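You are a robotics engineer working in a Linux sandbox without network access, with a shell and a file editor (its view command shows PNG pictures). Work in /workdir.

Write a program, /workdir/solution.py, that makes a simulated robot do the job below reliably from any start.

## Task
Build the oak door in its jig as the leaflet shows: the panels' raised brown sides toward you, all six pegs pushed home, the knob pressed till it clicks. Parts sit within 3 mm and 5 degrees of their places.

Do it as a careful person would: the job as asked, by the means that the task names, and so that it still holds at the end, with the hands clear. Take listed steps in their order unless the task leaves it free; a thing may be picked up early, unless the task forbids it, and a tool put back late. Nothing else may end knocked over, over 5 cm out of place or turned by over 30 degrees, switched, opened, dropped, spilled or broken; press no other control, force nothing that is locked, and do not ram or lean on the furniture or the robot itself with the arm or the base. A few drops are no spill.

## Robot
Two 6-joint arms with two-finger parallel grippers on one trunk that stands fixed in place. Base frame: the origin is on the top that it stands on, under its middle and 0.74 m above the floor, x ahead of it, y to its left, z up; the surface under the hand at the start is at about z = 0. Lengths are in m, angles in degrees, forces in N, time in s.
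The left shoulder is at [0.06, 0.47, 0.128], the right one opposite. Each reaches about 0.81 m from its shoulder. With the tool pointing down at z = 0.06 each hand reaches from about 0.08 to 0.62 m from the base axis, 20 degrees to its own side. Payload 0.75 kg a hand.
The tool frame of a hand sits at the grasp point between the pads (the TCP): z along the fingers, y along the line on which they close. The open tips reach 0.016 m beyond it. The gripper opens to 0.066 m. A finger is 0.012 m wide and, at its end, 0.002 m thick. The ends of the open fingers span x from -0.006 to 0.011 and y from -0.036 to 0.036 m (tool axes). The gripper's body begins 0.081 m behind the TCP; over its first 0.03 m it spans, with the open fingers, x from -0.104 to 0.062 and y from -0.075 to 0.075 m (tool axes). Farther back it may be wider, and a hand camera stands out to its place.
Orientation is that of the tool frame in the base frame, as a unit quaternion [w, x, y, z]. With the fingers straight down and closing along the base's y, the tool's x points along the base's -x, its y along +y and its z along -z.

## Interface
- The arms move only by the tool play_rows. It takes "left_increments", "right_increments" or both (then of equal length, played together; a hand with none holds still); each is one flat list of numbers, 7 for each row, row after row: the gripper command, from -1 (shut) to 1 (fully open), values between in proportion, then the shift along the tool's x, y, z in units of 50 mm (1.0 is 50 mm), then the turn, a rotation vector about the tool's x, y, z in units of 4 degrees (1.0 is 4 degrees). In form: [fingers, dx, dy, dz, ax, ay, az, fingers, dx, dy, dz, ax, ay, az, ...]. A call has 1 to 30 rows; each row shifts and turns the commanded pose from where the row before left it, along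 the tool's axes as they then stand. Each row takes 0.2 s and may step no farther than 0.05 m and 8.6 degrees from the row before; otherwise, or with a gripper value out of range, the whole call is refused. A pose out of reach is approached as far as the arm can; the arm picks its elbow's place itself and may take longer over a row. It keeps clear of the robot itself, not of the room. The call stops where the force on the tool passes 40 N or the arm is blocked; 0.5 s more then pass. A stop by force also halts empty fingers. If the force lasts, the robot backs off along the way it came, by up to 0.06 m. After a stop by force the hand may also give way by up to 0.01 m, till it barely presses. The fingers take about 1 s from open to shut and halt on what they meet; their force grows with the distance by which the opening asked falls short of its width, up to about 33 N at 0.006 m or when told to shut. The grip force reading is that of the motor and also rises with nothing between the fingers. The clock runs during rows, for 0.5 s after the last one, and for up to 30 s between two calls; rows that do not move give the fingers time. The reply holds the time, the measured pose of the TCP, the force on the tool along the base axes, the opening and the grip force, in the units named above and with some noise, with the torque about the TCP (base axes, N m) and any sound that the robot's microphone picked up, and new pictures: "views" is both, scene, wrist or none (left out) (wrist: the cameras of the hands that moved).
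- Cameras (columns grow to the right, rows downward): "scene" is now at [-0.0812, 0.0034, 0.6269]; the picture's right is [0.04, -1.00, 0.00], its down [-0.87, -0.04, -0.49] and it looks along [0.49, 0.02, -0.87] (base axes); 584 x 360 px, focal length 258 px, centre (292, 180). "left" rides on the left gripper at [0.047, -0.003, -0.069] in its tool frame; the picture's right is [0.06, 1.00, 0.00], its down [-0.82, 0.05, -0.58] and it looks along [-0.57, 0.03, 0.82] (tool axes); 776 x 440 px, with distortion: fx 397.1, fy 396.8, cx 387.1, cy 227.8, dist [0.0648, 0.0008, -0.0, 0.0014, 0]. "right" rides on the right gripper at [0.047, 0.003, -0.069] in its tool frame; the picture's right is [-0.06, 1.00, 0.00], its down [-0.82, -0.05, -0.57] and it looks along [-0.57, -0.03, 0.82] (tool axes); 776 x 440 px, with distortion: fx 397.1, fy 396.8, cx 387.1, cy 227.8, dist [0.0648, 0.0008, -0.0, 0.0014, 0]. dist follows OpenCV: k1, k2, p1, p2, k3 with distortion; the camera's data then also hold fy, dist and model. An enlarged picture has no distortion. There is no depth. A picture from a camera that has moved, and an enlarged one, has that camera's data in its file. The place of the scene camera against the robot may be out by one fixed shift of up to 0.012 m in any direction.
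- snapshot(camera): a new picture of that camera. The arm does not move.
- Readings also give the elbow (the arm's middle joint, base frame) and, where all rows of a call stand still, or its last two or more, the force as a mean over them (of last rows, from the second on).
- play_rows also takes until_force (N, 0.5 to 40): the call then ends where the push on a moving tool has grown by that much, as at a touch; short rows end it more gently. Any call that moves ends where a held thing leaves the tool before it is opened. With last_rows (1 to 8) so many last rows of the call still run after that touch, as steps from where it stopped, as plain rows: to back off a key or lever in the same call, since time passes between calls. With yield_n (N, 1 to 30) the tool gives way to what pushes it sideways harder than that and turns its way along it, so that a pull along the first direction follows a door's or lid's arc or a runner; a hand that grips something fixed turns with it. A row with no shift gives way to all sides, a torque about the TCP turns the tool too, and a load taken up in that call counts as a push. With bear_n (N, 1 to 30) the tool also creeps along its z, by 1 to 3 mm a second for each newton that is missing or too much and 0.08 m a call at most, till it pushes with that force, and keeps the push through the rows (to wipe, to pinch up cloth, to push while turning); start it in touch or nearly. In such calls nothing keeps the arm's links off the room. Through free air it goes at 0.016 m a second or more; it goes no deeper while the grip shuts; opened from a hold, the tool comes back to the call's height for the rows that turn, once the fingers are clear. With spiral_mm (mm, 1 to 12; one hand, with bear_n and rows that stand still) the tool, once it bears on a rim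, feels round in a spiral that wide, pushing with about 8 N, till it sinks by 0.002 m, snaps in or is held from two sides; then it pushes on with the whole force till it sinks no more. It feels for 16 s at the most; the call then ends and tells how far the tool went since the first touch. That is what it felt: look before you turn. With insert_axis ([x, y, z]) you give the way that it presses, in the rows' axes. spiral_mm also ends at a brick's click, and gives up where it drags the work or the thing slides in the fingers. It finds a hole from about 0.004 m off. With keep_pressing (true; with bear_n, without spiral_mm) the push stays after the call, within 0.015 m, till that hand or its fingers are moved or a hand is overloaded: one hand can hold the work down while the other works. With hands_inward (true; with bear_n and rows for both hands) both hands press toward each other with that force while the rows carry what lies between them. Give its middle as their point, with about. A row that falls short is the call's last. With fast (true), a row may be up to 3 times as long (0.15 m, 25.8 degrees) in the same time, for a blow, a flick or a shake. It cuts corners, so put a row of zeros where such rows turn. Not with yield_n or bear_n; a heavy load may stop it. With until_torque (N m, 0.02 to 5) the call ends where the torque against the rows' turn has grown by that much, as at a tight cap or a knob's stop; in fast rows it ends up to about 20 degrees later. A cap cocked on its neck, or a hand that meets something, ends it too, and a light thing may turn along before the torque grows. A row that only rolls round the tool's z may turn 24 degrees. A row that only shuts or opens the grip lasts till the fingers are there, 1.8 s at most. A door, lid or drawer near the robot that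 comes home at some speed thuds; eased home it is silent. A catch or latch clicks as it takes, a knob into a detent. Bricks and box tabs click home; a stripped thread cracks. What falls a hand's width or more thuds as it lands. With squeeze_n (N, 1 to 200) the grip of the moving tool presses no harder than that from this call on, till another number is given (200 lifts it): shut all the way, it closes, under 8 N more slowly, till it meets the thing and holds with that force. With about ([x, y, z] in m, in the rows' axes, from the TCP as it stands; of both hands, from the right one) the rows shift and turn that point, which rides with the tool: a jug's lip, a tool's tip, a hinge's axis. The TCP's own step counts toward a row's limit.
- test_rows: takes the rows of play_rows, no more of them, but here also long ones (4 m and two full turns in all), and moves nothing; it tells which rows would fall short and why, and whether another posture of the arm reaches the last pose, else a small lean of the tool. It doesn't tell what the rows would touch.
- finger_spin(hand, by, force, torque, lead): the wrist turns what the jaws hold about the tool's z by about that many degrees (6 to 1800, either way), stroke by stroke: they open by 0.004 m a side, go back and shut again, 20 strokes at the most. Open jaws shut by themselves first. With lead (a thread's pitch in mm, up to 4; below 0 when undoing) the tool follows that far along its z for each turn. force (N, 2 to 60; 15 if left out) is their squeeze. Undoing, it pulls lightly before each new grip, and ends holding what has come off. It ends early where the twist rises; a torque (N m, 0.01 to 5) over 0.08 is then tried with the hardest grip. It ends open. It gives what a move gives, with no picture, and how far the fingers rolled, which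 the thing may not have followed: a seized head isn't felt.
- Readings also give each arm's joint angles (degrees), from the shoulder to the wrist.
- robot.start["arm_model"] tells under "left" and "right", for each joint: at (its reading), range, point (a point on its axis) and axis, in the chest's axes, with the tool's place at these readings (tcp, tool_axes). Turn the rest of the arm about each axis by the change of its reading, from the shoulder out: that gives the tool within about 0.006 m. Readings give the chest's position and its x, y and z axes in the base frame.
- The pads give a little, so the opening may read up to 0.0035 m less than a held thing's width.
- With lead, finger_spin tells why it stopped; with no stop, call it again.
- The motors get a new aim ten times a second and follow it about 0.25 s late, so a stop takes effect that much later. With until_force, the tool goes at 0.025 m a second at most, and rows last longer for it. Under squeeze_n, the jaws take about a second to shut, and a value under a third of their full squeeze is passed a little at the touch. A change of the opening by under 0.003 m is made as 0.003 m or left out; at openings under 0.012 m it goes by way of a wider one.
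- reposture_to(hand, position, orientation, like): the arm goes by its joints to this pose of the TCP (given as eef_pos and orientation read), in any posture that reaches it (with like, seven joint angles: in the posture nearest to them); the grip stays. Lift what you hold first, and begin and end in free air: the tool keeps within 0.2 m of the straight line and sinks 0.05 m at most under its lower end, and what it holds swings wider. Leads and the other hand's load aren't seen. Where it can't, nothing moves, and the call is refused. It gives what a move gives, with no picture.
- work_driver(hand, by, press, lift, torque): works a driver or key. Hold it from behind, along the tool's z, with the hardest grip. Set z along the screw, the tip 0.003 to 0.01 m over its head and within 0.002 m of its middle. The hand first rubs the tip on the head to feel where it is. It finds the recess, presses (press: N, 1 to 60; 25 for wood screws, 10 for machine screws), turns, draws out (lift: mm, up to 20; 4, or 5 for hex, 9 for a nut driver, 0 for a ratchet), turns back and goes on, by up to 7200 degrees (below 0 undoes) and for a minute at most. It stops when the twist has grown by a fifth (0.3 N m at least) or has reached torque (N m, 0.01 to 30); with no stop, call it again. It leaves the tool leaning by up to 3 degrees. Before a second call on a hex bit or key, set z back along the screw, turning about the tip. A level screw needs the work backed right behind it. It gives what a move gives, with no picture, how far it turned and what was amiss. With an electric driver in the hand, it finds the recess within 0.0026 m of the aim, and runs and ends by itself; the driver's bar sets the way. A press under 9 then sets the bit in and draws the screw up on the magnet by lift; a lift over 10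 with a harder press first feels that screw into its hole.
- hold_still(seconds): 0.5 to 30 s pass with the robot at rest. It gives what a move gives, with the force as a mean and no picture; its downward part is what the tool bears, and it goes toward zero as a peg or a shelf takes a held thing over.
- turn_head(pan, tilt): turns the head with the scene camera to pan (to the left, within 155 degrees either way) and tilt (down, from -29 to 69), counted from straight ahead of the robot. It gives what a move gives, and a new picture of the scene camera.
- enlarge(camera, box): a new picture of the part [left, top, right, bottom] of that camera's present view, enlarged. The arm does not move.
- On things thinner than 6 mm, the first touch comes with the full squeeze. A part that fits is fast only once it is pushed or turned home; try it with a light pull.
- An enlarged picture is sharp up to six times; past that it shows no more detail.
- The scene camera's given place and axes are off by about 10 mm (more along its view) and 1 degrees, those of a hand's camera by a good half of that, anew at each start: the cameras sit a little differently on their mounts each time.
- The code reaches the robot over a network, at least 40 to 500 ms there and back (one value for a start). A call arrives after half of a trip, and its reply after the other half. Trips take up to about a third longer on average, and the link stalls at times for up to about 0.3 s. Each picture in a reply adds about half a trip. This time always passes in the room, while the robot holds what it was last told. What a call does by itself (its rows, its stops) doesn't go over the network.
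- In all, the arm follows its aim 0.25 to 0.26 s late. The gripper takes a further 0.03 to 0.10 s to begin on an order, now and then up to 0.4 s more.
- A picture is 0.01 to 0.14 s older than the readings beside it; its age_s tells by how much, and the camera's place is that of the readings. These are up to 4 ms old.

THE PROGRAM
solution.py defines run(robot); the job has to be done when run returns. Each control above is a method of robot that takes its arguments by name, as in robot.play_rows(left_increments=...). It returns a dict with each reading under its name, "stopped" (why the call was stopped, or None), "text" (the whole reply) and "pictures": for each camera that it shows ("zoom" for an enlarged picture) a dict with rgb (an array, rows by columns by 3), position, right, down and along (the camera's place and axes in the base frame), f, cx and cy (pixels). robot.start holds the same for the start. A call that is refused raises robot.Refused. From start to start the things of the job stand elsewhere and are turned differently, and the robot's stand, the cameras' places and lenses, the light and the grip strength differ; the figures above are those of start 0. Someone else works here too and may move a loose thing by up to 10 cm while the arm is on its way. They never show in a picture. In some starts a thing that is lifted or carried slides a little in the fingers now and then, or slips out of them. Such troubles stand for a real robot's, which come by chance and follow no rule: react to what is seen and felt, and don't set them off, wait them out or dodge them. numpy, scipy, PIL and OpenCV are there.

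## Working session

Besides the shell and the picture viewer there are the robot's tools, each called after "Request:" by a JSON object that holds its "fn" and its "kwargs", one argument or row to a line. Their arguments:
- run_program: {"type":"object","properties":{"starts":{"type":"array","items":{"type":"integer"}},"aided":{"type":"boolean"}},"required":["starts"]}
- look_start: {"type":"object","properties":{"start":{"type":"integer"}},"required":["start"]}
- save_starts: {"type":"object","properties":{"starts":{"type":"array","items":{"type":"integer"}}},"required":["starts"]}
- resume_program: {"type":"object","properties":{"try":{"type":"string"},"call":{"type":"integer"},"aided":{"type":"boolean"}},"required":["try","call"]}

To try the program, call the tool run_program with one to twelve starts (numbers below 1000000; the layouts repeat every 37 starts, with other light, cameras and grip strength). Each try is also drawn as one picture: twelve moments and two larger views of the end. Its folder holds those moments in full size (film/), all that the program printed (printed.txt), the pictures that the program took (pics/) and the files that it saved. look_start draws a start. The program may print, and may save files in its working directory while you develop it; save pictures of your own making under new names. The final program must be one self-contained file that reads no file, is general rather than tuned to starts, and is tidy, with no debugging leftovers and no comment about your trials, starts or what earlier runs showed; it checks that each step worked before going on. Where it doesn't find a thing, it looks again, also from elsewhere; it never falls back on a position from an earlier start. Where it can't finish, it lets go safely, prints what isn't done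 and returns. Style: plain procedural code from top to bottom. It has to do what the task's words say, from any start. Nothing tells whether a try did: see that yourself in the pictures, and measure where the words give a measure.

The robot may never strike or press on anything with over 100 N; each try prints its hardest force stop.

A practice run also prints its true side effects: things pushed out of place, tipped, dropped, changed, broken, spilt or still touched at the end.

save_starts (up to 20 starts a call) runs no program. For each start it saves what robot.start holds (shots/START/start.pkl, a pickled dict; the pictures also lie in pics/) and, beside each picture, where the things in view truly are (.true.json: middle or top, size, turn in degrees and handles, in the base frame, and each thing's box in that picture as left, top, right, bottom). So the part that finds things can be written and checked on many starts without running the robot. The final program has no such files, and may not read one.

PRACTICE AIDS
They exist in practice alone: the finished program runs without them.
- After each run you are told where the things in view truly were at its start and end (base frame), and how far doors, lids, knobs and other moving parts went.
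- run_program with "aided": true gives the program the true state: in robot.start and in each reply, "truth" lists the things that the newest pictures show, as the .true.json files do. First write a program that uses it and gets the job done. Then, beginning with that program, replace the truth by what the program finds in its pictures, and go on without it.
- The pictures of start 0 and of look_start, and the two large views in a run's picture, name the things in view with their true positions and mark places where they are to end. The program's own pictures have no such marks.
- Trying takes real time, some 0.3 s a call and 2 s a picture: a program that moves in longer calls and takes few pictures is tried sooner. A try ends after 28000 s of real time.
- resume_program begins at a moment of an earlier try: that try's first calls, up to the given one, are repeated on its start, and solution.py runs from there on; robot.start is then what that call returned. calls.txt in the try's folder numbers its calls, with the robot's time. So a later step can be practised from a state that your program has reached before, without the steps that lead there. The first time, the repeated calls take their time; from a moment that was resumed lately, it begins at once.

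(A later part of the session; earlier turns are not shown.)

```bash
cd /workdir && cat src/n_seat.py src/o_door.py dev/exp1.py dev/util.py
```

```text
# ---------------------------------------------------------------- putting a part into its seat

def nose_of(part, P, axis):
    """The middle of the part's leading end."""
    return P[:3, 3] + axis * (part.skin @ P[:3, :3].T @ axis).max()


def way_left(part, seat, P):
    return float((P[:3, 3] - place(part)[:3, 3]) @ seat.axis)


def line_up(cell, arm, seat, P, left, mates):
    """Bring the load onto the line into its seat, that far from home."""
    start = shifted(P, -seat.axis * left)
    slide(cell, arm, tool_for(arm, start), 0.008, free=left > seat.depth)
    sight_load(cell, arm, mates, 1.0, 2.0)
    if left > seat.depth:
        home_in(cell, arm, tool_for(arm, start), nose_of(arm.load, start, seat.axis), 0.6 * MM, 3)
    log(" lined up", mm(gap(start, place(arm.load))))


def sink(cell, arm, seat, P):
    """Step the load toward home till it is there or hardly gains any more. Gives the way that is left."""
    part = arm.load
    while True:
        left = way_left(part, seat, P)
        step = min(0.004 if seat.depth - left < 0.014 else 0.012 if part.kind == "panel" else 0.006, left + 0.002)
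        slide(cell, arm, tool_for(arm, shifted(P, seat.axis * (step - left))), 0.006, free=False)
        check_hold(arm)
        gain = left - way_left(part, seat, P)
        log(" sink", (left - gain) / MM, mm(gap(P, place(part))), "F", arm.force)
        if gain < 0.3 * step or left - gain < 0.5 * MM:
            return left - gain


def seated_fit(cell, arm, part, seat, P):
    """Look how a part that is let go lies in its seat. Gives the way that it has left to go, or None."""
    views = [look(cell, arm), head_look(cell, P[:3, 3], 2.0 if part.kind == "stile" else 6.0 if is_round(part) else 3.0)]
    along = np.abs(seat.axis @ P[:3, :3]) > 0.9
    best, released = (0.0, None), place(part)
    for T in [P] + ([released, nudged(P, gap(P, released) / 2)] if way_left(part, seat, P) > 3 * MM else []):
        put(part, T)
        share = fit_part(cell, part, views, slack(np.where(along, 2.5, 0.8), 1.2))
        if share > best[0]:
            best = share, place(part)
    put(part, released if best[1] is None else best[1])
    snap(views, cell)
    log(" seated", best[0], mm(gap(P, place(part))))
    return None if best[1] is None else float(((apply(P, part.skin) - apply(place(part), part.skin)) @ seat.axis).max())


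def ease_home(cell, arm, seat, P, mates):
    """Lower a part that slides home; where it binds, loosen the fingers so that its own weight sets it right."""
    part, g = arm.load, arm.hold
    left = seat.depth + 2.5 * MM
    for aside in (0, 0, 1.5, -1.5, 0, 3, -3, 0):
        line_up(cell, arm, seat, shifted(P, P[:3, 0] * aside * MM * (left > seat.depth)), left, mates)
        left = sink(cell, arm, seat, shifted(P, P[:3, 0] * aside * MM * (left > seat.depth)))
        if left > 1.5 * MM:
            sight_load(cell, arm, mates, 1.5, 3.0)
            left = way_left(part, seat, P)
        off = nose_of(part, place(part), seat.axis) - nose_of(part, shifted(P, -seat.axis * left), seat.axis)
        log(" stopped", left / MM, off / MM)
        if left > min(seat.depth - 5 * MM, 0.03) or (left > 10 * MM and norm(off) > 1.8 * MM):
            left = seat.depth + 2.5 * MM if left > seat.depth - 0.012 else left + 0.008
            continue
        set_fingers(cell, arm, g.width + 0.003)
        unload(arm, False)
        left = seated_fit(cell, arm, part, seat, P)
        if left is None or left < 1.8 * MM:
            arm.load = part
            return let_go(cell, arm)
        shut_on(cell, arm, part, g)
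        left = min(left + 0.005, seat.depth - 0.006)
    slide(cell, arm, tool_for(arm, shifted(P, -seat.axis * (seat.depth + 0.012))), 0.008, free=False)
    raise Setback("the %s won't go home" % part.name)


def push_home(cell, arm, seat, P, mates):
    """Push a peg or the knob into its hole."""
    part = arm.load
    for up, aside in ((0, 0), (0, 0), (1, 0), (-1, 0), (0, 1), (0, -1)):
        aim = shifted(P, (0, aside * 1.5 * MM, up * 1.5 * MM))
        line_up(cell, arm, seat, aim, seat.depth + 2.5 * MM, mates)
        left = sink(cell, arm, seat, aim)
        if left < seat.depth - 4 * MM:
            for more in (6, 9, 12, 15):
                slide(cell, arm, tool_for(arm, shifted(P, seat.axis * (more * MM - way_left(part, seat, P)))), 0.006, free=False)
                log(" push", more, mm(gap(P, place(part))), "F", arm.force)
            follow(cell, arm, [arm.q], free=False)
            sight_load(cell, arm, mates, 1.5, 3.0)
            log(" pushed", mm(gap(P, place(part))))
            return let_go(cell, arm)
    raise Setback("the %s won't enter its hole" % part.name)


def seat_part(cell, part, seats, mates):
    for _ in range(4):
        park_free_arms(cell)
        if part.lost:
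            raise Setback("the %s has moved" % part.name)
        plan = best_plan(cell, part, seats)
        if plan is None:
            break
        arm = carry_out(cell, part, plan)
        if arm:
            seat, P = plan.put.seat, plan.put.pose
            carry_to(cell, arm, shifted(P, -seat.axis * (seat.depth + 0.012)), mates)
            (push_home if is_round(part) else ease_home)(cell, arm, seat, P, mates)
            left = seated_fit(cell, arm, part, seat, P)
            if left is None or left > 2.5 * MM:
                part.lost = left is None
                raise Setback("the %s is not home" % part.name)
            part.done = part.steady = True
            return
    raise Setback("no hand can bring the %s to its place" % part.name)


# ---------------------------------------------------------------- the door

def lower_pose(cell):
    """Where the plain stile is, or is to be."""
    return place(cell.lower) if cell.lower.done else place(cell.jig) @ pose((0, 0, 0.0345))


def door_axes(cell):
    """The plain stile's middle with the jig's axes."""
    return pose(lower_pose(cell)[:3, 3], place(cell.jig)[:3, :3])


def free_seats(parts, seats):
    return [seat for seat in seats if not any(p.done and norm(place(p)[:3, 3] - seat.poses[0][:3, 3]) < 0.02 for p in parts)]


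def seats_for(cell, part):
    """The seats that are open to the part, and the parts that it is to meet there."""
    D = door_axes(cell)
    if part is cell.lower:
        return [seat_of([D, D @ HALF_TURNS[2]], -EZ, 0.032, "jig")], []
    if part.kind == "rail":
        seats = [seat_of([D @ pose((0, end * RAIL_PITCH, 0.085)) @ S for S in [np.eye(4)] + HALF_TURNS
                          if end == 0 or S[1, 1] * part.grooves[0] == -end], -EZ, 0.028, "mortise")
                 for end in ((0,) if len(part.grooves) == 2 else (-1, 1))]
        return free_seats(cell.rails, seats), [cell.lower]
    if part.kind == "panel":
        return free_seats(cell.panels, [seat_of([D @ pose((0, y, 0.085))], -EZ, 0.133, "bay") for y in BAYS[::-1]])[:1], cell.rails
    if part is cell.upper:
        return [seat_of([D @ pose((0, 0, 0.17))], -EZ, 0.028, "top")], cell.rails + cell.panels
    U = pose(place(cell.upper)[:3, 3], D[:3, :3])
    if part.kind == "peg":
        seats = [seat_of([T @ pose((-0.0095, end * RAIL_PITCH, z))], EX, 0.024, "hole") for T, z in ((D, 0.0055), (U, -0.0055)) for end in (-1, 0, 1)]
        return free_seats(cell.pegs, seats), [cell.lower, cell.upper] + cell.rails
    return [seat_of([U @ pose((-0.0095, -0.08, 0.0025))], EX, 0.010, "hole")], [cell.upper] + cell.rails


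def lies_on(upper, lower):
    """Whether lifting the lower part would meet the upper one."""
    boxes, points = boxes_of([upper]), apply(place(lower), surface_points(lower.shape, 0.004))
    boxes.middles[0, 2] = -2
    return min(box_gaps(boxes, points + h * EZ, 0.02).min() for h in (0.006, 0.012, 0.02, 0.03)) < -1.5 * MM


def clear_the_way(cell):
    """Lay aside, topmost first, each rail that is in the way or would be out of reach once the others stand."""
    D = door_axes(cell)
    ghosts = [thing("", PLAIN_STILE, D)] + [thing("", RAILS[()], D @ pose((0, end * RAIL_PITCH, 0.085))) for end in (-1, 0, 1)]
    settled = []
    for _ in range(9):
        loose = [r for r in cell.rails if not r.done and all(r is not s for s in settled)]
        if not loose:
            return
        park_free_arms(cell)
        loose.sort(key=lambda r: (r is not cell.arms["left"].load and r is not cell.arms["right"].load,
                                  any(lies_on(other, r) for other in loose if other is not r), -place(r)[2, 3]))
        for rail in loose:
            seats = seats_for(cell, rail)[0]
            aside = place(rail)[2, 3] > 0.0125 or (not cell.lower.done and lies_on(rail, cell.lower))
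            cell.ghosts = ghosts
            plan = None if aside else best_plan(cell, rail, seats)
            if plan and plan.put.seat.name != "table":
                settled.append(rail)
                break
            cell.ghosts = []
            takes = direct_plans(cell, rail, [])[0]
            cell.ghosts = ghosts
            plan = table_plan(cell, rail, takes, direct_plans(cell, rail, seats)[1])
            cell.ghosts = []
            if plan:
                carry_out(cell, rail, plan)
                if rail.lost:
                    raise Setback("the %s has moved" % rail.name)
                break
        cell.ghosts = []


def recover(cell):
    """After a setback: free the hands of what they don't hold, and find again whatever has moved."""
    for arm in cell.arms.values():
        try:
            if arm.load:
                set_fingers(cell, arm, 0)
                check_hold(arm)
        except Setback:
            pass
        if arm.load is None and arm.opening < 0.01:
            set_fingers(cell, arm, 0.025)
    lost = [(part, place(part)[:3, 3]) for part in cell.parts if part.lost]
    for part, _ in lost:
        put(part, pose((0, 0, -1)))
        part.done = part.steady = False
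    if lost:
        park_free_arms(cell)
        views = [frozen(v) for v in table_views(cell)]
    for part, near in lost:
        if not find_loose(cell, part, views, near):
            raise Setback("the %s is nowhere to be seen" % part.name)
        part.lost = False
        if part.kind == "rail":
            read_grooves(cell, [part], views)


def next_part(cell):
    held = [arm.load for arm in cell.arms.values() if arm.load]
    for group in ([cell.lower], cell.rails, cell.panels, [cell.upper], cell.pegs, [cell.knob]):
        waiting = [part for part in group if not part.done]
        if waiting:
            return next((part for part in waiting if any(part is h for h in held)), waiting[0])
    return None
def startup(robot):
    cell=new_cell(robot)
    for arm in cell.arms.values(): draw_back(cell,arm)
    r=robot.turn_head(pan=0,tilt=56);cell.head=node(camera_pose(r['pictures']['scene']))
    ov=head_view(cell);ok,views=find_kit(cell,ov);lf=find_leaflet(cell,ov,views);fill_racks(cell)
    log('kit',ok,cell.kit.local[:3,3]/MM,'leaf',cell.leaflet.local[:3,3]/MM,lf.overall)
    views=[frozen(v) for v in views]
    for arm in cell.arms.values(): views+=calibrate(cell,arm);park(cell,arm)
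    for p in cell.parts:
        if not refit(cell,p,best_views(p,scene_of(cell),views,5) or views[:1],6 if p.kind=='stile' else 1.5,1) and p.kind=='stile': find_loose(cell,p,views)
    for k in range(3):
        r=new_part(cell,'rail','rail %d'%(k+1),RAILS[()],0.07,pose((0,0,-1)));cell.rails.append(r);log('found',find_loose(cell,r,views))
    read_grooves(cell,cell.rails,views)
    return cell
def steps(cell):
    fails=0
    while next_part(cell) and fails<4:
        try:
            if fails: recover(cell)
            part=next_part(cell)
            if part is cell.lower: clear_the_way(cell)
            seat_part(cell,part,*seats_for(cell,part));checkpoint(cell,part.name.replace(' ',''));fails=0
        except Setback as s: log('SETBACK',s);fails+=1
    park_free_arms(cell)
def run(robot):
  try:
    robot=Counted(robot)
    if 'STATE' in globals(): cell=restore(robot,STATE)
    else: cell=startup(robot);checkpoint(cell,'start')
    steps(cell);checkpoint(cell,'end')
  except Exception: log(traceback.format_exc()[-900:]);checkpoint(cell,'fail')
import pickle,traceback,time,zlib,base64
def dump(name,**what):
    robot=what['cell'].robot;what['cell'].robot=None
    vs=[v for k,l in what.items() if k.endswith('views') for v in l];old=[v.image for v in vs]
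    for v in vs: v.image=v.image if v.image.dtype==np.uint8 else cv2.imencode('.png',np.rint(v.image).astype(np.uint8))[1]
    pickle.dump(what,open(name+'.pkl','wb'))
    for v,o in zip(vs[::-1],old[::-1]): v.image=o
    what['cell'].robot=robot
def undump(path):
    w=pickle.load(open(path,'rb'))
    for k,l in w.items():
        if k.endswith('views'):
            for v in l:
                if v.image.dtype==np.uint8: v.image=cv2.imdecode(v.image,1).astype(np.float32)
    return w
LOGF=[];DEV=Record(calls=0,t=0,snaps=0,truth={},last=None)
def log(*a):
    if not LOGF: LOGF.append(open('log.txt','a'))
    print('%d/%.0f'%(DEV.calls,DEV.t),*[' '.join('%g'%v for v in np.round(x,2).ravel()).join('[]') if isinstance(x,np.ndarray) else np.round(x,2) if isinstance(x,float) else x for x in a],file=LOGF[0],flush=True)
def mm(g): return np.round(g/slack(1,1),1)
class Counted:
    def __init__(s,r): s.r=r;s.start=r.start;s.Refused=r.Refused
    def __getattr__(s,n):
        def f(**k):
            DEV.calls+=1;o=getattr(s.r,n)(**k);DEV.t=o.get('time',DEV.t);DEV.last=o
            for l in o.get('text','').splitlines():
                if 'sound' in l.lower() or 'hear' in l.lower(): log('   HEARD',l[:100])
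            if o.get('stopped'): log('   STOP',o['stopped'])
            return o
        return f
def snap(views,cell):
    """overlay picture for the developer"""
    ims=[]
    for view in views:
        im=np.clip(view.image,0,255).astype(np.uint8)
        s=edge_samples(view,cell.parts+cell.fixtures,scene_of(cell),5)
        if len(s.owner):
            sc,off=edge_profiles(s,4);ok=(sc*(np.abs(off)<1.5)).max(1)>0.25
            for p,o in zip(s.pixels,ok): cv2.circle(im,tuple(int(round(v*16)) for v in p),14,(0,60,255) if o else (255,0,0),-1,cv2.LINE_AA,4)
        cv2.putText(im,str(DEV.calls),(5,25),0,0.9,(255,255,0),2)
        ims.append(cv2.resize(im,(776,440)))
    for k,im in enumerate(ims): cv2.imwrite('snap%04d.jpg'%(DEV.calls-len(ims)+1+k),im[...,::-1],[1,88])
MOVES=[]
_play=play
def play(cell,arm,commands):
    q0=arm.q;_play(cell,arm,commands);r=DEV.last
    MOVES.append((DEV.calls,arm.hand,q0,arm.q,np.array(commands),np.r_[r[arm.hand+'_ft_force'],r[arm.hand+'_moment']],arm.load.mass if arm.load else 0,dict(arm.lead)))
def checkpoint(cell,name):
    pickle.dump(MOVES,open('moves.pkl','wb'))
    r=cell.robot;cell.robot=None;open('cp_%s_%d.bin'%(name,DEV.calls),'wb').write(zlib.compress(pickle.dumps((cell,{k:dict(p,rgb=np.zeros(p['rgb'].shape,np.uint8)) for k,p in r.start['pictures'].items()}))));cell.robot=r
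def restore(robot,blob):
    cell,pics=pickle.loads(zlib.decompress(base64.b64decode(blob)));cell.robot=robot;robot.start=dict(robot.start,pictures=pics);return cell
```

```bash
cd /workdir && cat src/a_geom.py src/b_kin.py src/c_shapes.py src/d_kit.py
```

```text
import itertools
import math
from types import SimpleNamespace as Record

import cv2
import numpy as np
from scipy.spatial import ConvexHull
from scipy.spatial.transform import Rotation

MM = 0.001
DEG = math.pi / 180
EX, EY, EZ = np.eye(3)


# ---------------------------------------------------------------- poses (4 x 4 matrices)

def pose(position=(0, 0, 0), rotation=None):
    T = np.eye(4)
    T[:3, 3] = position
    if rotation is not None:
        T[:3, :3] = rotation
    return T


def rot(vector):
    return cv2.Rodrigues(np.asarray(vector, float).reshape(3, 1))[0]


def rotvec(R):
    return Rotation.from_matrix(R[:3, :3]).as_rotvec()


def inv(T):
    return pose(-T[:3, :3].T @ T[:3, 3], T[:3, :3].T)


def apply(T, points):
    return np.asarray(points, float) @ T[:3, :3].T + T[:3, 3]


def unit(v):
    v = np.asarray(v, float)
    return v / (np.linalg.norm(v, axis=-1, keepdims=True) + 1e-12)


def norm(v):
    return float(np.linalg.norm(v))


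def frame(position, y, z):
    """The pose with this z axis and its y axis as near to y as can be."""
    z = unit(z)
    x = unit(np.cross(y, z))
    return pose(position, np.column_stack([x, np.cross(z, x), z]))


def shifted(T, shift):
    return pose(T[:3, 3] + shift, T[:3, :3])


def nudged(T, step):
    """T shifted by step[:3] and turned about its own origin by step[3:], in outer axes."""
    return pose(T[:3, 3] + step[:3], rot(step[3:]) @ T[:3, :3])


def gap(A, B):
    """The step for which nudged(A, step) is B."""
    return np.r_[B[:3, 3] - A[:3, 3], rotvec(B[:3, :3] @ A[:3, :3].T)]


def turned_about(T, point, vector):
    R = rot(vector)
    return pose(point + R @ (T[:3, 3] - point), R @ T[:3, :3])


# ---------------------------------------------------------------- arm kinematics
# Joints: waist, shoulder, elbow, forearm roll, wrist pitch, wrist roll (radians, signs as on the right arm).

HANDS = ("left", "right")
OTHER = {"left": "right", "right": "left"}
SHOULDER = {"left": np.array([0.06, 0.47, 0.128]), "right": np.array([0.06, -0.47, 0.128])}
MIRROR = {"left": np.array([-1, 1, 1, -1, 1, -1]), "right": np.ones(6)}
UPPER_ARM, UPPER_BEND = math.hypot(0.3, 0.05955), math.atan2(0.05955, 0.3)
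FOREARM, HAND_LENGTH = 0.3, 0.1998
JOINT_LOW = np.array([-140, -75, 20, -172, 11, -172]) * DEG
JOINT_HIGH = np.array([140, 68, 165, 172, 123, 172]) * DEG


def rot_y(a):
    c, s = math.cos(a), math.sin(a)
    return np.array([[c, 0, s], [0, 1, 0], [-s, 0, c]])


def rot_z(a):
    c, s = math.cos(a), math.sin(a)
    return np.array([[c, -s, 0], [s, c, 0], [0, 0, 1]])


def build_of(hand):
    """An arm as it is built: the pose of its shoulder, and what each joint truly has beyond its reading."""
    return Record(base=pose(SHOULDER[hand]), offset=np.zeros(6))


IDEAL = {hand: build_of(hand) for hand in HANDS}


def chain(build, q):
    """The tool pose, and a point on and the direction of each joint's axis."""
    q = q + build.offset
    shoulder, waist = build.base[:3, 3], build.base[:3, :3] @ rot_z(q[0])
    elbow = shoulder + waist @ rot_y(q[1] + UPPER_BEND)[:, 2] * UPPER_ARM
    fore = waist @ rot_y(q[1] + q[2]) @ rot_z(q[3])
    wrist = elbow + fore[:, 2] * FOREARM
    tool = fore @ rot_y(q[4]) @ rot_z(q[5])
    points = np.array([shoulder, shoulder, elbow, wrist, wrist, wrist])
    axes = np.array([waist[:, 2], waist[:, 1], waist[:, 1], fore[:, 2], fore[:, 1], tool[:, 2]])
    return pose(wrist + tool[:, 2] * HAND_LENGTH, tool), points, axes


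def forward(build, q):
    return chain(build, q)[0]


def joint_rates(build, q, point=None):
    """How the point (the tool's own if none is given) shifts, and the tool turns, with each joint."""
    T, points, axes = chain(build, q)
    return np.vstack([np.cross(axes, (T[:3, 3] if point is None else point) - points).T, axes.T])


def wrap(a):
    return (a + math.pi) % (2 * math.pi) - math.pi


def posture(build, T, margin=0.0):
    """The readings, elbow up, at which the tool is at T and the joints keep the margin from their ends; or None."""
    T = inv(build.base) @ T
    w = T[:3, 3] - T[:3, 2] * HAND_LENGTH
    span = norm(w)
    if not 0.05 < span < UPPER_ARM + FOREARM:
        return None
    lean = math.atan2(math.hypot(w[0], w[1]), w[2])
    upper = lean - math.acos((UPPER_ARM ** 2 + span ** 2 - FOREARM ** 2) / (2 * UPPER_ARM * span))
    fore = lean + math.acos((FOREARM ** 2 + span ** 2 - UPPER_ARM ** 2) / (2 * FOREARM * span))
    waist, shoulder = math.atan2(w[1], w[0]), upper - UPPER_BEND
    M = (rot_z(waist) @ rot_y(fore)).T @ T[:3, :3]
    q = wrap(np.array([waist, shoulder, fore - shoulder, math.atan2(M[1, 2], M[0, 2]),
                       math.acos(min(1.0, max(-1.0, M[2, 2]))), math.atan2(M[2, 1], -M[2, 0])]) - build.offset)
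    return q if joint_room(q) >= margin else None


def joint_room(q):
    return min((q - JOINT_LOW).min(), (JOINT_HIGH - q).min())


def weight_torques(build, q, load=0.0):
    """The torque of the arm's own weight, and of a load at the tool, about each joint."""
    T, points, axes = chain(build, q)
    torques = np.zeros(6)
    for last, middle, mass in ((2, (points[1] + points[2]) / 2, 0.8), (3, 0.6 * points[2] + 0.4 * points[3], 0.75),
                               (6, apply(T, (-0.012, 0, -0.125)), 0.85), (6, T[:3, 3], load)):
        lever = middle - points[:last]
        torques[:last] += 9.81 * mass * (lever[:, 0] * axes[:last, 1] - lever[:, 1] * axes[:last, 0])
    return torques


def read_pose(reply, hand):
    w, x, y, z = reply[hand + "_orientation"]
    return pose(reply[hand + "_eef_pos"], Rotation.from_quat([x, y, z, w]).as_matrix())


def read_joints(reply, hand):
    """The joint readings, sharpened with the more finely read places of the tool and the elbow."""
    q = np.delete(np.array(reply[hand + "_joint angles"], float), 2) * DEG * MIRROR[hand]
    T, points, axes = chain(IDEAL[hand], q)
    elbow = np.zeros((3, 6))
    elbow[:, :2] = np.cross(axes[:2], points[2] - points[:2]).T
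    weight = np.r_[[1 / 0.0001] * 3, [1 / 0.001] * 3, [1 / 0.0003] * 3, [1 / 0.0006] * 6]
    A = np.vstack([joint_rates(IDEAL[hand], q), elbow, np.eye(6)])
    b = np.r_[gap(T, read_pose(reply, hand)), np.array(reply[hand + "_elbow"]) - points[2], np.zeros(6)]
    return q + np.linalg.lstsq(A * weight[:, None], b * weight, rcond=None)[0]


# ---------------------------------------------------------------- shapes (given in mm, kept in m)
# A shape is a union of convex solids, with points sampled along their edges and round their holes.

TABLE, PINE, BOARD, OAK, BURL, WALNUT, BRASS, BLACK, HOLE, PAPER = range(10)
COLOUR = np.log([[104, 130, 104], [240, 208, 146], [205, 156, 96], [244, 216, 208], [206, 138, 100],
                 [104, 66, 48], [214, 146, 70], [42, 42, 42], [84, 62, 52], [250, 250, 245]])


def solid(corners, material):
    corners = np.array(corners, float) * MM
    planes = []
    for plane in ConvexHull(corners).equations:
        if all(np.abs(plane - p).max() > 1e-6 for p in planes):
            planes.append(plane)
    planes = np.array(planes)
    middle = (corners.min(0) + corners.max(0)) / 2
    return Record(corners=corners, normals=planes[:, :3], offsets=-planes[:, 3], material=material,
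                  middle=middle, radius=np.linalg.norm(corners - middle, axis=1).max())


def corners_of(*sides):
    return list(itertools.product(*sides))


def box(xs, ys, zs, material):
    return solid(corners_of(xs, ys, zs), material)


def about(middle, half):
    return middle - half, middle + half


def turned_solid(profile, material, sides=16):
    """A convex solid round the x axis, from pairs of x and radius."""
    angles = (np.arange(sides) + 0.5) * 2 * math.pi / sides
    grow = 1 + 0.5 * (1 - math.cos(math.pi / sides))
    return solid([(x, r * grow * math.cos(a), r * grow * math.sin(a)) for x, r in profile for a in angles], material)


def solid_edges(s):
    on = np.abs(s.corners @ s.normals.T - s.offsets) < 1e-6
    for i, j in itertools.combinations(range(len(s.normals)), 2):
        shared = s.corners[on[:, i] & on[:, j]]
        if len(shared) >= 2:
            along = shared @ np.cross(s.normals[i], s.normals[j])
            if np.ptp(along) > 1e-7:
                yield shared[along.argmin()], shared[along.argmax()], s.normals[i], s.normals[j]


def spread(count):
    """For evenly spaced samples, how many spacings each stands for when the finer ones are left out."""
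    index = np.arange(count) - count // 2
    return np.where(index == 0, 4 * count, index & -index)


def shape(solids, holes=()):
    """holes: (y, z, radius, x of the face), bored along x."""
    rows = []
    for s in solids:
        for a, b, first, second in solid_edges(s):
            count = max(1, int(norm(b - a) / MM))
            for t, worth in zip((np.arange(count) + 0.5) / count, spread(count)):
                rows.append(np.r_[a + t * (b - a), unit(b - a), first, second, worth * norm(b - a) / count, 0])
    for y, z, radius, x in holes:
        for angle, worth in zip(np.arange(32) * math.pi / 16, spread(32)):
            out = np.array([0, math.cos(angle), math.sin(angle)])
            rows.append(np.r_[(np.array([x, y, z]) + radius * out) * MM, np.cross(EX, out), np.sign(x) * EX, -out,
                              max(worth, 2) * radius * MM * math.pi / 8, 1])
    rows = np.array(rows)
    corners = np.vstack([s.corners for s in solids])
    return Record(solids=solids, points=rows[:, :3], tangents=rows[:, 3:6], first=rows[:, 6:9], second=rows[:, 9:12],
                  spacing=rows[:, 12], is_hole=rows[:, 13] > 0, low=corners.min(0), high=corners.max(0))


# ---------------------------------------------------------------- the kit
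# Fixtures are given in the jig's axes: origin on the table under its middle, x away from the robot, y along it.
# A part's axes are those that it has in the finished door, with the origin at its middle.

RAIL_PITCH = 157.5 * MM
BAYS = (-RAIL_PITCH / 2, RAIL_PITCH / 2)


def jig_block(xs, ys):
    top = corners_of((xs[0] + 3, xs[1] - 3), (ys[0] + 3, ys[1] - 3), [44])
    return solid(corners_of(xs, ys, (12, 39.5)) + top, PINE)


def jig_shape():
    solids = [box((-50, 50), (-210, 210), (0, 12), BOARD)]
    for side in (-1, 1):
        solids += [jig_block(about(22 * s, 12), about(79 * side, 30)) for s in (-1, 1)]
        solids.append(jig_block((-20, 20), about(192.5 * side, 12)))
    return shape(solids)


def peg_rack_shape():
    solids = [box((0, 109), (-87.5, 87.5), (0, 6), PINE)]
    solids += [box((x, x + 19), (-87.5, 87.5), (6, 44), PINE) for x in (0, 90)]
    return shape(solids)


def stile_rack_shape():
    solids = [box((-12, 12), (-103, 103), (0, 6), PINE)]
    for y in (-115, 115):
        solids.append(box((-55, 55), about(y, 12), (0, 8), PINE))
        solids += [box(xs, about(y, 12), (8, 18), PINE) for xs in ((-55, -40), (-20, 20), (40, 55))]
    return shape(solids)


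def stand_shape():
    solids = [box(xs, (-105, 105), (0, 34), PINE) for xs in ((-105, -89.2), (-80.8, -65))]
    solids += [box((-89.2, -80.8), ys, (0, 34), PINE) for ys in ((-105, -89.5), (-60.5, -14.5), (14.5, 60.5), (89.5, 105))]
    solids += [box(xs, (-30, 30), (0, 6), PINE) for xs in ((-65, -16), (16, 59))]
    for x in (0, 75):
        solids.append(box(about(x, 16), (-80, 80), (0, 9), PINE))
        for side in (-1, 1):
            solids.append(box(about(x, 16), (65.3 * side, 80 * side), (9, 50), PINE))
            solids.append(box(about(x + 10 * side, 6), (-57.5, 57.5), (9, 18), PINE))
            solids += [box(about(x + 10 * s, 6), (57.5 * side, 65.3 * side), (9, 50), PINE) for s in (-1, 1)]
    return shape(solids)


def stile_shape(up, knob_at=None):
    """up is 1 where the groove opens upward and -1 where it opens downward."""
    solids = [box(xs, (-180, 180), (-22.5, 22.5), OAK) for xs in ((-9.5, -3.8), (3.8, 9.5))]
    solids.append(box((-3.8, 3.8), (-180, 180), (-22.5 * up, -7.5 * up), OAK))
    for side in (-1, 1):
        solids.append(box((-3.8, 3.8), (171.4 * side, 180 * side), (-7.5 * up, 22.5 * up), OAK))
        solids.append(box((-3.8, 3.8), (13.9 * side, 143.6 * side), (-7.5 * up, 13.5 * up), OAK))
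    holes = [(y, 5.5 * up, 4.2) for y in (-157.5, 0, 157.5)] + ([] if knob_at is None else [(knob_at, 2.5, 4.2)])
    return shape(solids, [hole + (x,) for hole in holes for x in (-9.5, 9.5)])


def rail_shape(grooves):
    """grooves: the sides (-1, 1) along y that have one."""
    solids = [box(xs, (-22.5, 22.5), (-62.5, 62.5), OAK) for xs in ((-9.5, -3.8), (3.8, 9.5))]
    solids.append(box((-3.8, 3.8), [side * (13.5 if side in grooves else 22.5) for side in (-1, 1)], (-62.5, 62.5), OAK))
    for end in (-1, 1):
        solids.append(solid(corners_of((-3.5, 3.5), (-13.5, 13.5), (62.5 * end, 86.5 * end))
                            + corners_of((-1.9, 1.9), (-11.2, 11.2), [90.5 * end]), OAK))
    return shape(solids, [(0, z, 4.4, x) for z in (-79.5, 79.5) for x in (-3.5, 3.5)])


def panel_shape():
    return shape([solid(corners_of((-3, 3), (-64, 64), (-67.5, 67.5)) + corners_of((-2, 2), (-62.8, 62.8), (-70.5, 70.5)), BURL),
                  solid(corners_of([-3], (-54, 54), (-60.5, 60.5)) + corners_of([-8.5], (-38, 38), (-44.5, 44.5)), BURL),
                  box((3, 5.5), (-54, 54), (-60.5, 60.5), OAK)])


def peg_shape():
    """The origin is where the head meets the shank."""
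    return shape([turned_solid([(-18, 6.5), (-17, 7.5), (0, 7.5)], WALNUT),
                  turned_solid([(0, 3.9), (20, 3.9), (24, 2)], WALNUT, 12)])


def knob_shape():
    return shape([turned_solid([(-27, 5), (-25.5, 10), (-22.5, 12.7), (-16, 12.7), (-12, 9), (-10, 7)], BRASS),
                  turned_solid([(-10, 7), (-5, 7)], BRASS), turned_solid([(-5, 7), (-2, 9), (0, 9)], BRASS),
                  turned_solid([(0, 3.9), (10, 3.9)], BRASS, 12)])


def leaflet_shape():
    """A tent of card, in slices so that boxes round them fit it closely."""
    def level(z):
        return corners_of(about(0, 96.5 - 95 * z / 265), (-210, 210), [z])
    return shape([solid(level(z) + level(z + 53), PAPER) for z in range(0, 265, 53)])


FIXTURES = {"jig": (jig_shape(), (0, 0, 0)), "peg rack": (peg_rack_shape(), (-0.075, 0.335, 0)),
            "stile rack": (stile_rack_shape(), (0.13, 0.19, 0)), "stand": (stand_shape(), (0.01, -0.33, 0))}
PEG_HOMES = [(-0.075, 0.2675 + 0.045 * i) for i in range(4)] + [(0.015, 0.2675 + 0.045 * i) for i in range(2)]
PLAIN_STILE, KNOB_STILE = stile_shape(1), stile_shape(-1, -80)
RAILS = {grooves: rail_shape(grooves) for grooves in ((), (-1,), (1,), (-1, 1))}
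PANEL, PEG, KNOB, LEAFLET = panel_shape(), peg_shape(), knob_shape(), leaflet_shape()
```

```bash
cd /workdir && cat src/h_move.py src/m_take.py
```

```text
# ---------------------------------------------------------------- moving the arms
# A joint sags under weight and only starts once its command leads by its friction, so commands are given that lead.

SAG = np.array([0, 0.175, 0.08, 0.5, 0.3, 0]) * DEG
FRICTION = np.array([0.14, 0.8, 0.32, 0.15, 0.22, 0.19]) * DEG
PARK = {"left": np.array([10, -28, 105, 0, 95, 0]) * DEG, "right": np.array([-10, -28, 105, 0, 95, 0]) * DEG}


class Setback(Exception):
    """A step did not go as planned."""


def new_arm(hand, start):
    wrist = node(np.eye(4))
    tool = node(pose((0, 0, HAND_LENGTH)), wrist)
    q = read_joints(start, hand)
    given = inv(forward(IDEAL[hand], q)) @ camera_pose(start["pictures"][hand])
    fingers = {side: [thing(hand + " finger", s, np.eye(4), tool) for s in FINGERS[side]] for side in (-1, 1)}
    limbs = [thing(hand + " limb", LIMB, np.eye(4)) for _ in range(2)]
    return Record(hand=hand, build=build_of(hand), wrist=wrist, tool=tool, given_mount=given, camera=node(given, tool),
                  fingers=fingers, limbs=limbs, parts=fingers[-1] + fingers[1] + limbs + [thing(hand + " palm", PALM, np.eye(4), tool)],
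                  q=q, aim=read_pose(start, hand), lead={1: FRICTION.copy(), -1: -FRICTION}, grip=1.0, opening=OPEN,
                  force=np.zeros(3), load=None, sightings=[], mount_sightings=[], known=False,
                  errors=np.zeros(18), doubt=None,
                  pedestal=thing("pedestal", PEDESTAL, pose(SHOULDER[hand] * (1, 1, 0), rot_y(-90 * DEG))))


def new_cell(robot):
    arms = {hand: new_arm(hand, robot.start) for hand in HANDS}
    cell = Record(robot=robot, arms=arms, fixtures=[], parts=[], ghosts=[], leaflet=None, random=np.random.default_rng(5),
                  frame=[thing("post", POST, np.eye(4))] + [arm.pedestal for arm in arms.values()])
    take_readings(cell, robot.start)
    return cell


def pose_arm(arm):
    """Set the arm's nodes to its readings."""
    T, points, axes = chain(arm.build, arm.q)
    arm.wrist.local = T @ inv(arm.tool.local)
    for side, parts in arm.fingers.items():
        for part in parts:
            part.local = pose((0, side * arm.opening / 2, 0))
    for limb, a, b in zip(arm.limbs, points[1:3], points[2:4]):
        limb.local = frame(a, axes[1], b - a)


def take_readings(cell, reply):
    for hand, arm in cell.arms.items():
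        arm.q, arm.opening = read_joints(reply, hand), reply[hand + "_opening"]
        arm.force = np.array(reply[hand + "_ft_force"])
        pose_arm(arm)


def scene_of(cell):
    return cell.fixtures + cell.parts + cell.frame + ([cell.leaflet] if cell.leaflet else [])


def robot_of(cell):
    return [part for arm in cell.arms.values() for part in arm.parts]


def other_arm(cell, arm):
    return cell.arms[OTHER[arm.hand]]


def sag(arm, q):
    return -SAG * weight_torques(arm.build, q, arm.load.mass if arm.load else 0.0)


def resting_command(arm, q):
    return q + sag(arm, q) + (arm.lead[1] + arm.lead[-1]) / 2


def command_afresh(cell, arm):
    """Tell the arm to stay where it is, so that its commanded pose is known again."""
    q = resting_command(arm, arm.q)
    T = forward(IDEAL[arm.hand], q)
    x, y, z, w = Rotation.from_matrix(T[:3, :3]).as_quat().tolist()
    try:
        take_readings(cell, cell.robot.reposture_to(hand=arm.hand, position=T[:3, 3].tolist(), orientation=[w, x, y, z],
                                                    like=np.insert(q * MIRROR[arm.hand] / DEG, 2, 0).tolist()))
        arm.aim = T
    except cell.robot.Refused:
        arm.aim = forward(IDEAL[arm.hand], arm.q)


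def play(cell, arm, commands):
    """Play joint commands as rows. Raises a Setback where the robot stops them."""
    aims = [arm.aim]
    for q in commands:
        T, before = forward(IDEAL[arm.hand], q), aims[-1]
        step = gap(before, T)
        count = 1 + int(max(norm(step[:3]) / 0.048, norm(step[3:]) / (8.4 * DEG)))
        aims += [nudged(before, step * (k + 1) / count) for k in range(count)]
    for first in range(0, len(aims) - 1, 30):
        batch = aims[first:first + 31]
        rows = []
        for a, b in zip(batch, batch[1:]):
            step = inv(a) @ b
            rows += [arm.grip] + (step[:3, 3] / 0.05).tolist() + (rotvec(step) / (4 * DEG)).tolist()
        reply = cell.robot.play_rows(**{arm.hand + "_increments": rows}, views="none")
        arm.aim, cell.heard = batch[-1], reply["text"]
        take_readings(cell, reply)
        if reply["stopped"]:
            command_afresh(cell, arm)
            raise Setback("the %s arm was stopped: %s" % (arm.hand, reply["stopped"]))


def paced(way, pace):
    """The way cut into rows of at most pace, eased in and out."""
    lengths = [max(travel(a, b), 0.3 * (norm((b - a)[3:]) + 0.7 * norm((b - a)[:3]))) for a, b in zip(way, way[1:])]
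    marks = np.r_[0, np.cumsum(lengths)]
    count = int(marks[-1] / pace + 2)
    speeds = np.minimum(1, np.minimum(np.arange(count) + 1, count - np.arange(count)) / 2.5)
    at = np.cumsum(speeds) / speeds.sum() * marks[-1]
    return np.column_stack([np.interp(at, marks, joint) for joint in np.array(way).T])


def follow(cell, arm, way, pace=0.04, free=True):
    """Go along the joint sets from where the arm is. In free air the outcome teaches the joints' leads."""
    begin = arm.q
    rows = paced([begin] + list(way), pace)
    reached, heading, commands = begin.copy(), np.zeros(6), []
    for q in rows:
        moves = np.abs(q - reached) > 0.025 * DEG
        heading = np.where(moves, np.sign(q - reached), heading)
        reached = np.where(moves, q, reached)
        lead = np.where(heading > 0, arm.lead[1], np.where(heading < 0, arm.lead[-1], (arm.lead[1] + arm.lead[-1]) / 2))
        commands.append(q + sag(arm, q) + lead)
    play(cell, arm, commands + [commands[-1], resting_command(arm, rows[-1])])
    if free:
        short = rows[-1] - arm.q
        stuck = np.abs(arm.q - begin) < 0.02 * DEG
        lesson = np.clip(np.where(stuck, short + 0.25 * FRICTION * heading, 0.6 * short), -0.6 * DEG, 0.6 * DEG)
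        for side in (-1, 1):
            arm.lead[side] += lesson * np.where(heading == side, 1, np.where(heading == 0, 0, 0.3))
        middle = (arm.lead[1] + arm.lead[-1]) / 2
        half = np.clip((arm.lead[1] - arm.lead[-1]) / 2, 0.3 * FRICTION, 2.2 * FRICTION)
        arm.lead = {1: middle + half, -1: middle - half}


def line_to(arm, goal, begin=None):
    """The joint sets along the straight way of the tool to the goal, or None."""
    begin = place(arm.tool) if begin is None else begin
    step = gap(begin, goal)
    count = 1 + int(max(norm(step[:3]) / 0.008, norm(step[3:]) / (3 * DEG)))
    way = [posture(arm.build, nudged(begin, step * k / count), -2 * DEG) for k in range(count + 1)]
    if any(q is None for q in way) or np.abs(np.diff(way, axis=0)).max() > 14 * DEG:
        return None
    return way[1:]


def slide(cell, arm, goal, pace=0.012, free=True):
    way = line_to(arm, goal)
    if way is None:
        raise Setback("the %s arm can't move straight there" % arm.hand)
    follow(cell, arm, way, pace, free)


def home_in(cell, arm, goal, point=None, near=0.4 * MM, tries=5):
    """Bring the tool to the goal in small steps, till the point (given at the goal) is that near its place."""
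    point = goal[:3, 3] if point is None else point
    for _ in range(tries):
        T = place(arm.tool)
        now = apply(T @ inv(goal), point)
        miss = np.r_[point - now, gap(T, goal)[3:]]
        if norm(miss[:3]) < near and norm(miss[3:]) < 0.3 * DEG + 4 * near:
            return True
        weights = np.array([1, 1, 1, 0.04, 0.04, 0.04])
        rates = joint_rates(arm.build, arm.q, now) * weights[:, None]
        best = None
        for resting in ((), (1,), (1, 2), (0, 1), (0, 1, 2)):
            used = rates * [j not in resting for j in range(6)]
            step = np.linalg.solve(used.T @ used + 1e-5 * np.eye(6), used.T @ (miss * weights))
            cost = norm(used @ step - miss * weights) ** 2 + sum((0.25 * MM, 0.4 * MM, 0.25 * MM)[j] ** 2 for j in range(3) if j not in resting)
            if best is None or cost < best[0]:
                best = cost, step
        follow(cell, arm, [arm.q + best[1]], 0.012)
    return norm(apply(place(arm.tool) @ inv(goal), point) - point) < near


def set_fingers(cell, arm, opening):
    arm.grip = float(np.clip(2 * opening / OPEN - 1, -1, 1))
    for _ in range(3):
        before = arm.opening
        take_readings(cell, cell.robot.play_rows(**{arm.hand + "_increments": [arm.grip, 0, 0, 0, 0, 0, 0] * 2}, views="none"))
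        if abs(arm.opening - before) < 0.3 * MM or abs(arm.opening - opening) < 1 * MM:
            return


def space_for(cell, arm, without=(), opening=None):
    things = [t for t in scene_of(cell) + other_arm(cell, arm).parts if t is not arm.load and all(t is not u for u in without)]
    load = apply(inv(place(arm.tool)) @ place(arm.load), arm.load.skin) if arm.load else None
    return space_of(arm.build, things, arm.opening if opening is None else opening, load)


def travel_to(cell, arm, goal):
    """Go to the joint set by a way that keeps clear of all that is known."""
    space = space_for(cell, arm)
    for margin in (0.03, 0.018) if arm.known else (0.06, 0.04):
        way = clear_way(space, arm.q, goal, margin)
        if way:
            return follow(cell, arm, way[1:], 0.03 if arm.load else 0.042)
    log("no way", arm.q / DEG, goal / DEG, clearance(space, arm.q) / MM, clearance(space, goal) / MM)
    raise Setback("the %s arm found no clear way" % arm.hand)


def park(cell, arm):
    if travel(arm.q, PARK[arm.hand]) > 0.03:
        travel_to(cell, arm, PARK[arm.hand])


# ---------------------------------------------------------------- taking a part and carrying it

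def is_round(part):
    return part.kind in ("peg", "knob")


def fit_part(cell, part, views, spread, least=0.5):
    """Fit the part near where it is thought to be; it stays there if the views don't show it."""
    before, size = part.local, norm(part.shape.high - part.shape.low)
    spread = spread * ((1, 1, 1, 0, 1, 1) if is_round(part) else 1)
    swing = spread[:3].max() + spread[3:].max() * min(size, 0.12) / 4
    reach = int(np.clip(max(2 * swing * v.f / norm(place(v.camera)[:3, 3] - place(part)[:3, 3]) for v in views), 8, 70))
    result = fit(views, [part], scene_of(cell), [(part, spread)], (reach, 20, 8, 4) if reach > 36 else (reach, 8, 4), 3 if is_round(part) else 6)
    log("  fit", part.name, round(result.overall, 2), result.total, mm(gap(before, part.local)), "sd", mm(np.sqrt(np.diag(result.covariance))))
    if result.overall > least and result.total >= 20:
        return result.overall
    part.local = before
    return 0.0


def refit(cell, part, views, shift, turn):
    """Fit a resting part, which is least likely to be off in height."""
    return fit_part(cell, part, views, slack(np.where(np.abs(place(part)[2, :3]) > 0.9, shift / 3, shift), turn))


def hold_slack(arm, shift, turn):
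    """How far the load may have moved in the fingers: hardly along their line, and mostly round it."""
    along = np.arange(3) == arm.hold.closing
    return slack(np.where(along, min(shift / 2.5, 0.8), shift), np.where(along, turn, min(turn / 2.5, 1.6)))


def unload(arm, lost):
    part, arm.load = arm.load, None
    if part.parent is arm.tool:
        attach(part, None)
        part.lost = lost


def check_hold(arm):
    if arm.load and abs(arm.opening - arm.hold.width + 1.0 * MM) > 4.5 * MM:
        name = arm.load.name
        unload(arm, True)
        raise Setback("the %s is not between the fingers" % name)


def sight_load(cell, arm, mates=None, shift=2.0, turn=4.0):
    """Find the load in the hand; with mates, as it lies against them and the fixtures round them."""
    check_hold(arm)
    part, views = arm.load, [look(cell, arm)]
    if not is_round(part):
        views.append(head_look(cell, place(part)[:3, 3] - 0.04 * EZ, 2.0 if part.kind == "stile" else 3.0))
    before = part.local
    share = fit_part(cell, part, views, hold_slack(arm, shift, turn), 0.4)
    if share < 0.6:
        first, part.local = part.local, before
        if fit_part(cell, part, views, hold_slack(arm, 7, 14), share + 0.08 if share else 0.45):
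            share = fit_part(cell, part, views, hold_slack(arm, 2, 4), 0.4)
        else:
            part.local = first
    if share and mates is not None:
        W = arm.wrist.local
        fit(views, [part] + mates + cell.fixtures, scene_of(cell), [(arm.wrist, slack(0.6, 0.15)), (part, hold_slack(arm, 0.8, 1.5))], (5, 4), 5)
        T = place(part)
        log("  wrist", mm(gap(W, arm.wrist.local)))
        arm.wrist.local = W
        put(part, T)
    snap(views, cell)
    return share


def shut_on(cell, arm, part, g):
    set_fingers(cell, arm, 0)
    log("  shut", arm.opening / MM)
    T = inv(place(arm.tool)) @ place(part)
    line = T[:3, g.closing] * np.sign(T[1, g.closing])
    middle = apply(T, g.middle)
    T = shifted(turned_about(T, middle, np.cross(line, EY)), -middle[1] * EY)
    arm.load, arm.hold, part.parent, part.local, part.steady = part, g, arm.tool, T, False
    check_hold(arm)


def reach_in(cell, arm, part, g, likeness):
    """Bring the open fingers round the part, looking at it on the way."""
    arm.grip = 2 * g.opening / OPEN - 1
    goal = posture(arm.build, backed(place(part) @ likeness @ g.pose, stand_off(part)))
    if goal is None:
        raise Setback("the %s is out of reach" % part.name)
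    travel_to(cell, arm, goal)
    for back in (stand_off(part), 0.02, 0):
        if back < stand_off(part):
            T = backed(place(part) @ likeness @ g.pose, back)
            slide(cell, arm, T, free=back > 0)
            home_in(cell, arm, T, near=1.5 * MM, tries=2)
        view = look(cell, arm)
        if not refit(cell, part, [view], *((2.5, 2.5) if back == stand_off(part) else (1.0, 1.0))):
            snap([view], cell)
            part.lost = holder_of(cell, part) is None
            slide(cell, arm, backed(place(arm.tool), stand_off(part) - back), free=False)
            raise Setback("the %s is not where it was" % part.name)
    snap([view], cell)
    log("  at grip", mm(gap(place(arm.tool), place(part) @ likeness @ g.pose)))


def take(cell, arm, part, g, likeness):
    reach_in(cell, arm, part, g, likeness)
    put(part, place(part) @ likeness)
    shift = way_out(cell, part)
    shut_on(cell, arm, part, g)
    slide(cell, arm, shifted(place(arm.tool), shift), 0.008, free=False)
    sight_load(cell, arm)


def tool_for(arm, P):
    """The tool's pose at which its load is at P."""
    return P @ inv(arm.load.local)


def carry_to(cell, arm, P, mates=None):
    goal = posture(arm.build, tool_for(arm, P))
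    if goal is None:
        raise Setback("the %s can't be brought to its place with this hold" % arm.load.name)
    travel_to(cell, arm, goal)
    if not sight_load(cell, arm, mates):
        raise Setback("the %s can't be made out in the hand" % arm.load.name)


def let_go(cell, arm):
    """Open the fingers a little and draw them back."""
    back = stand_off(arm.load) * 0.7
    set_fingers(cell, arm, min(arm.hold.opening, arm.hold.width + 0.01))
    unload(arm, False)
    slide(cell, arm, backed(place(arm.tool), back), free=False)


def lay_down(cell, arm, P):
    part = arm.load
    carry_to(cell, arm, shifted(P, 0.025 * EZ))
    slide(cell, arm, tool_for(arm, shifted(P, 0.004 * EZ)), 0.008)
    slide(cell, arm, tool_for(arm, shifted(P, -0.001 * EZ)), 0.003, free=False)
    let_go(cell, arm)
    put(part, P)
    view = look(cell, arm)
    part.lost = not refit(cell, part, [view], 3, 5)
    snap([view], cell)


def pass_on(cell, giver, plan):
    part, taker = giver.load, other_arm(cell, giver)
    carry_to(cell, giver, plan.meeting)
    reach_in(cell, taker, part, plan.second, np.eye(4))
    shut_on(cell, taker, part, plan.second)
    set_fingers(cell, giver, giver.hold.opening)
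    giver.load = None
    slide(cell, giver, backed(place(giver.tool), stand_off(part)), free=False)
    park(cell, giver)
    sight_load(cell, taker)


def best_plan(cell, part, seats):
    """The best way to get the part toward a seat: straight there, or by way of the table or the other hand."""
    takes, puts = direct_plans(cell, part, seats)
    (merit, k), hand = max(((best_pair(takes[hand], puts[hand]), hand) for hand in HANDS), key=lambda pair: pair[0][0])
    plans = []
    if k is not None:
        plans.append(Record(merit=merit + 2, arm=cell.arms[hand], grip=part.grips[k], take=takes[hand][k], put=puts[hand][k], meeting=None))
    if merit < max([p.merit for found in puts.values() for p in found.values()], default=0) - 1.2:
        plans.append(None if part.kind == "panel" else table_plan(cell, part, takes, puts))
        plans.append(passing_plan(cell, part, takes, puts) if part.kind in ("panel", "stile") else None)
    return max((p for p in plans if p), key=lambda p: p.merit, default=None)


def carry_out(cell, part, plan):
    """Gives the arm that then holds the part, if it is not laid down."""
    log("PLAN", part.name, plan.arm.hand, plan.put.seat.name, plan.meeting is not None, plan.merit, "grip", plan.grip.closing, plan.grip.middle / MM, "tool z", (plan.put.pose @ plan.grip.pose)[:3, 2])
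    if plan.arm.load is not part:
        take(cell, plan.arm, part, plan.grip, plan.take.likeness)
    if plan.meeting is not None:
        pass_on(cell, plan.arm, plan)
    elif plan.put.seat.name == "table":
        lay_down(cell, plan.arm, plan.put.pose)
    return holder_of(cell, part)


def park_free_arms(cell):
    for arm in cell.arms.values():
        if arm.load is None:
            park(cell, arm)
```

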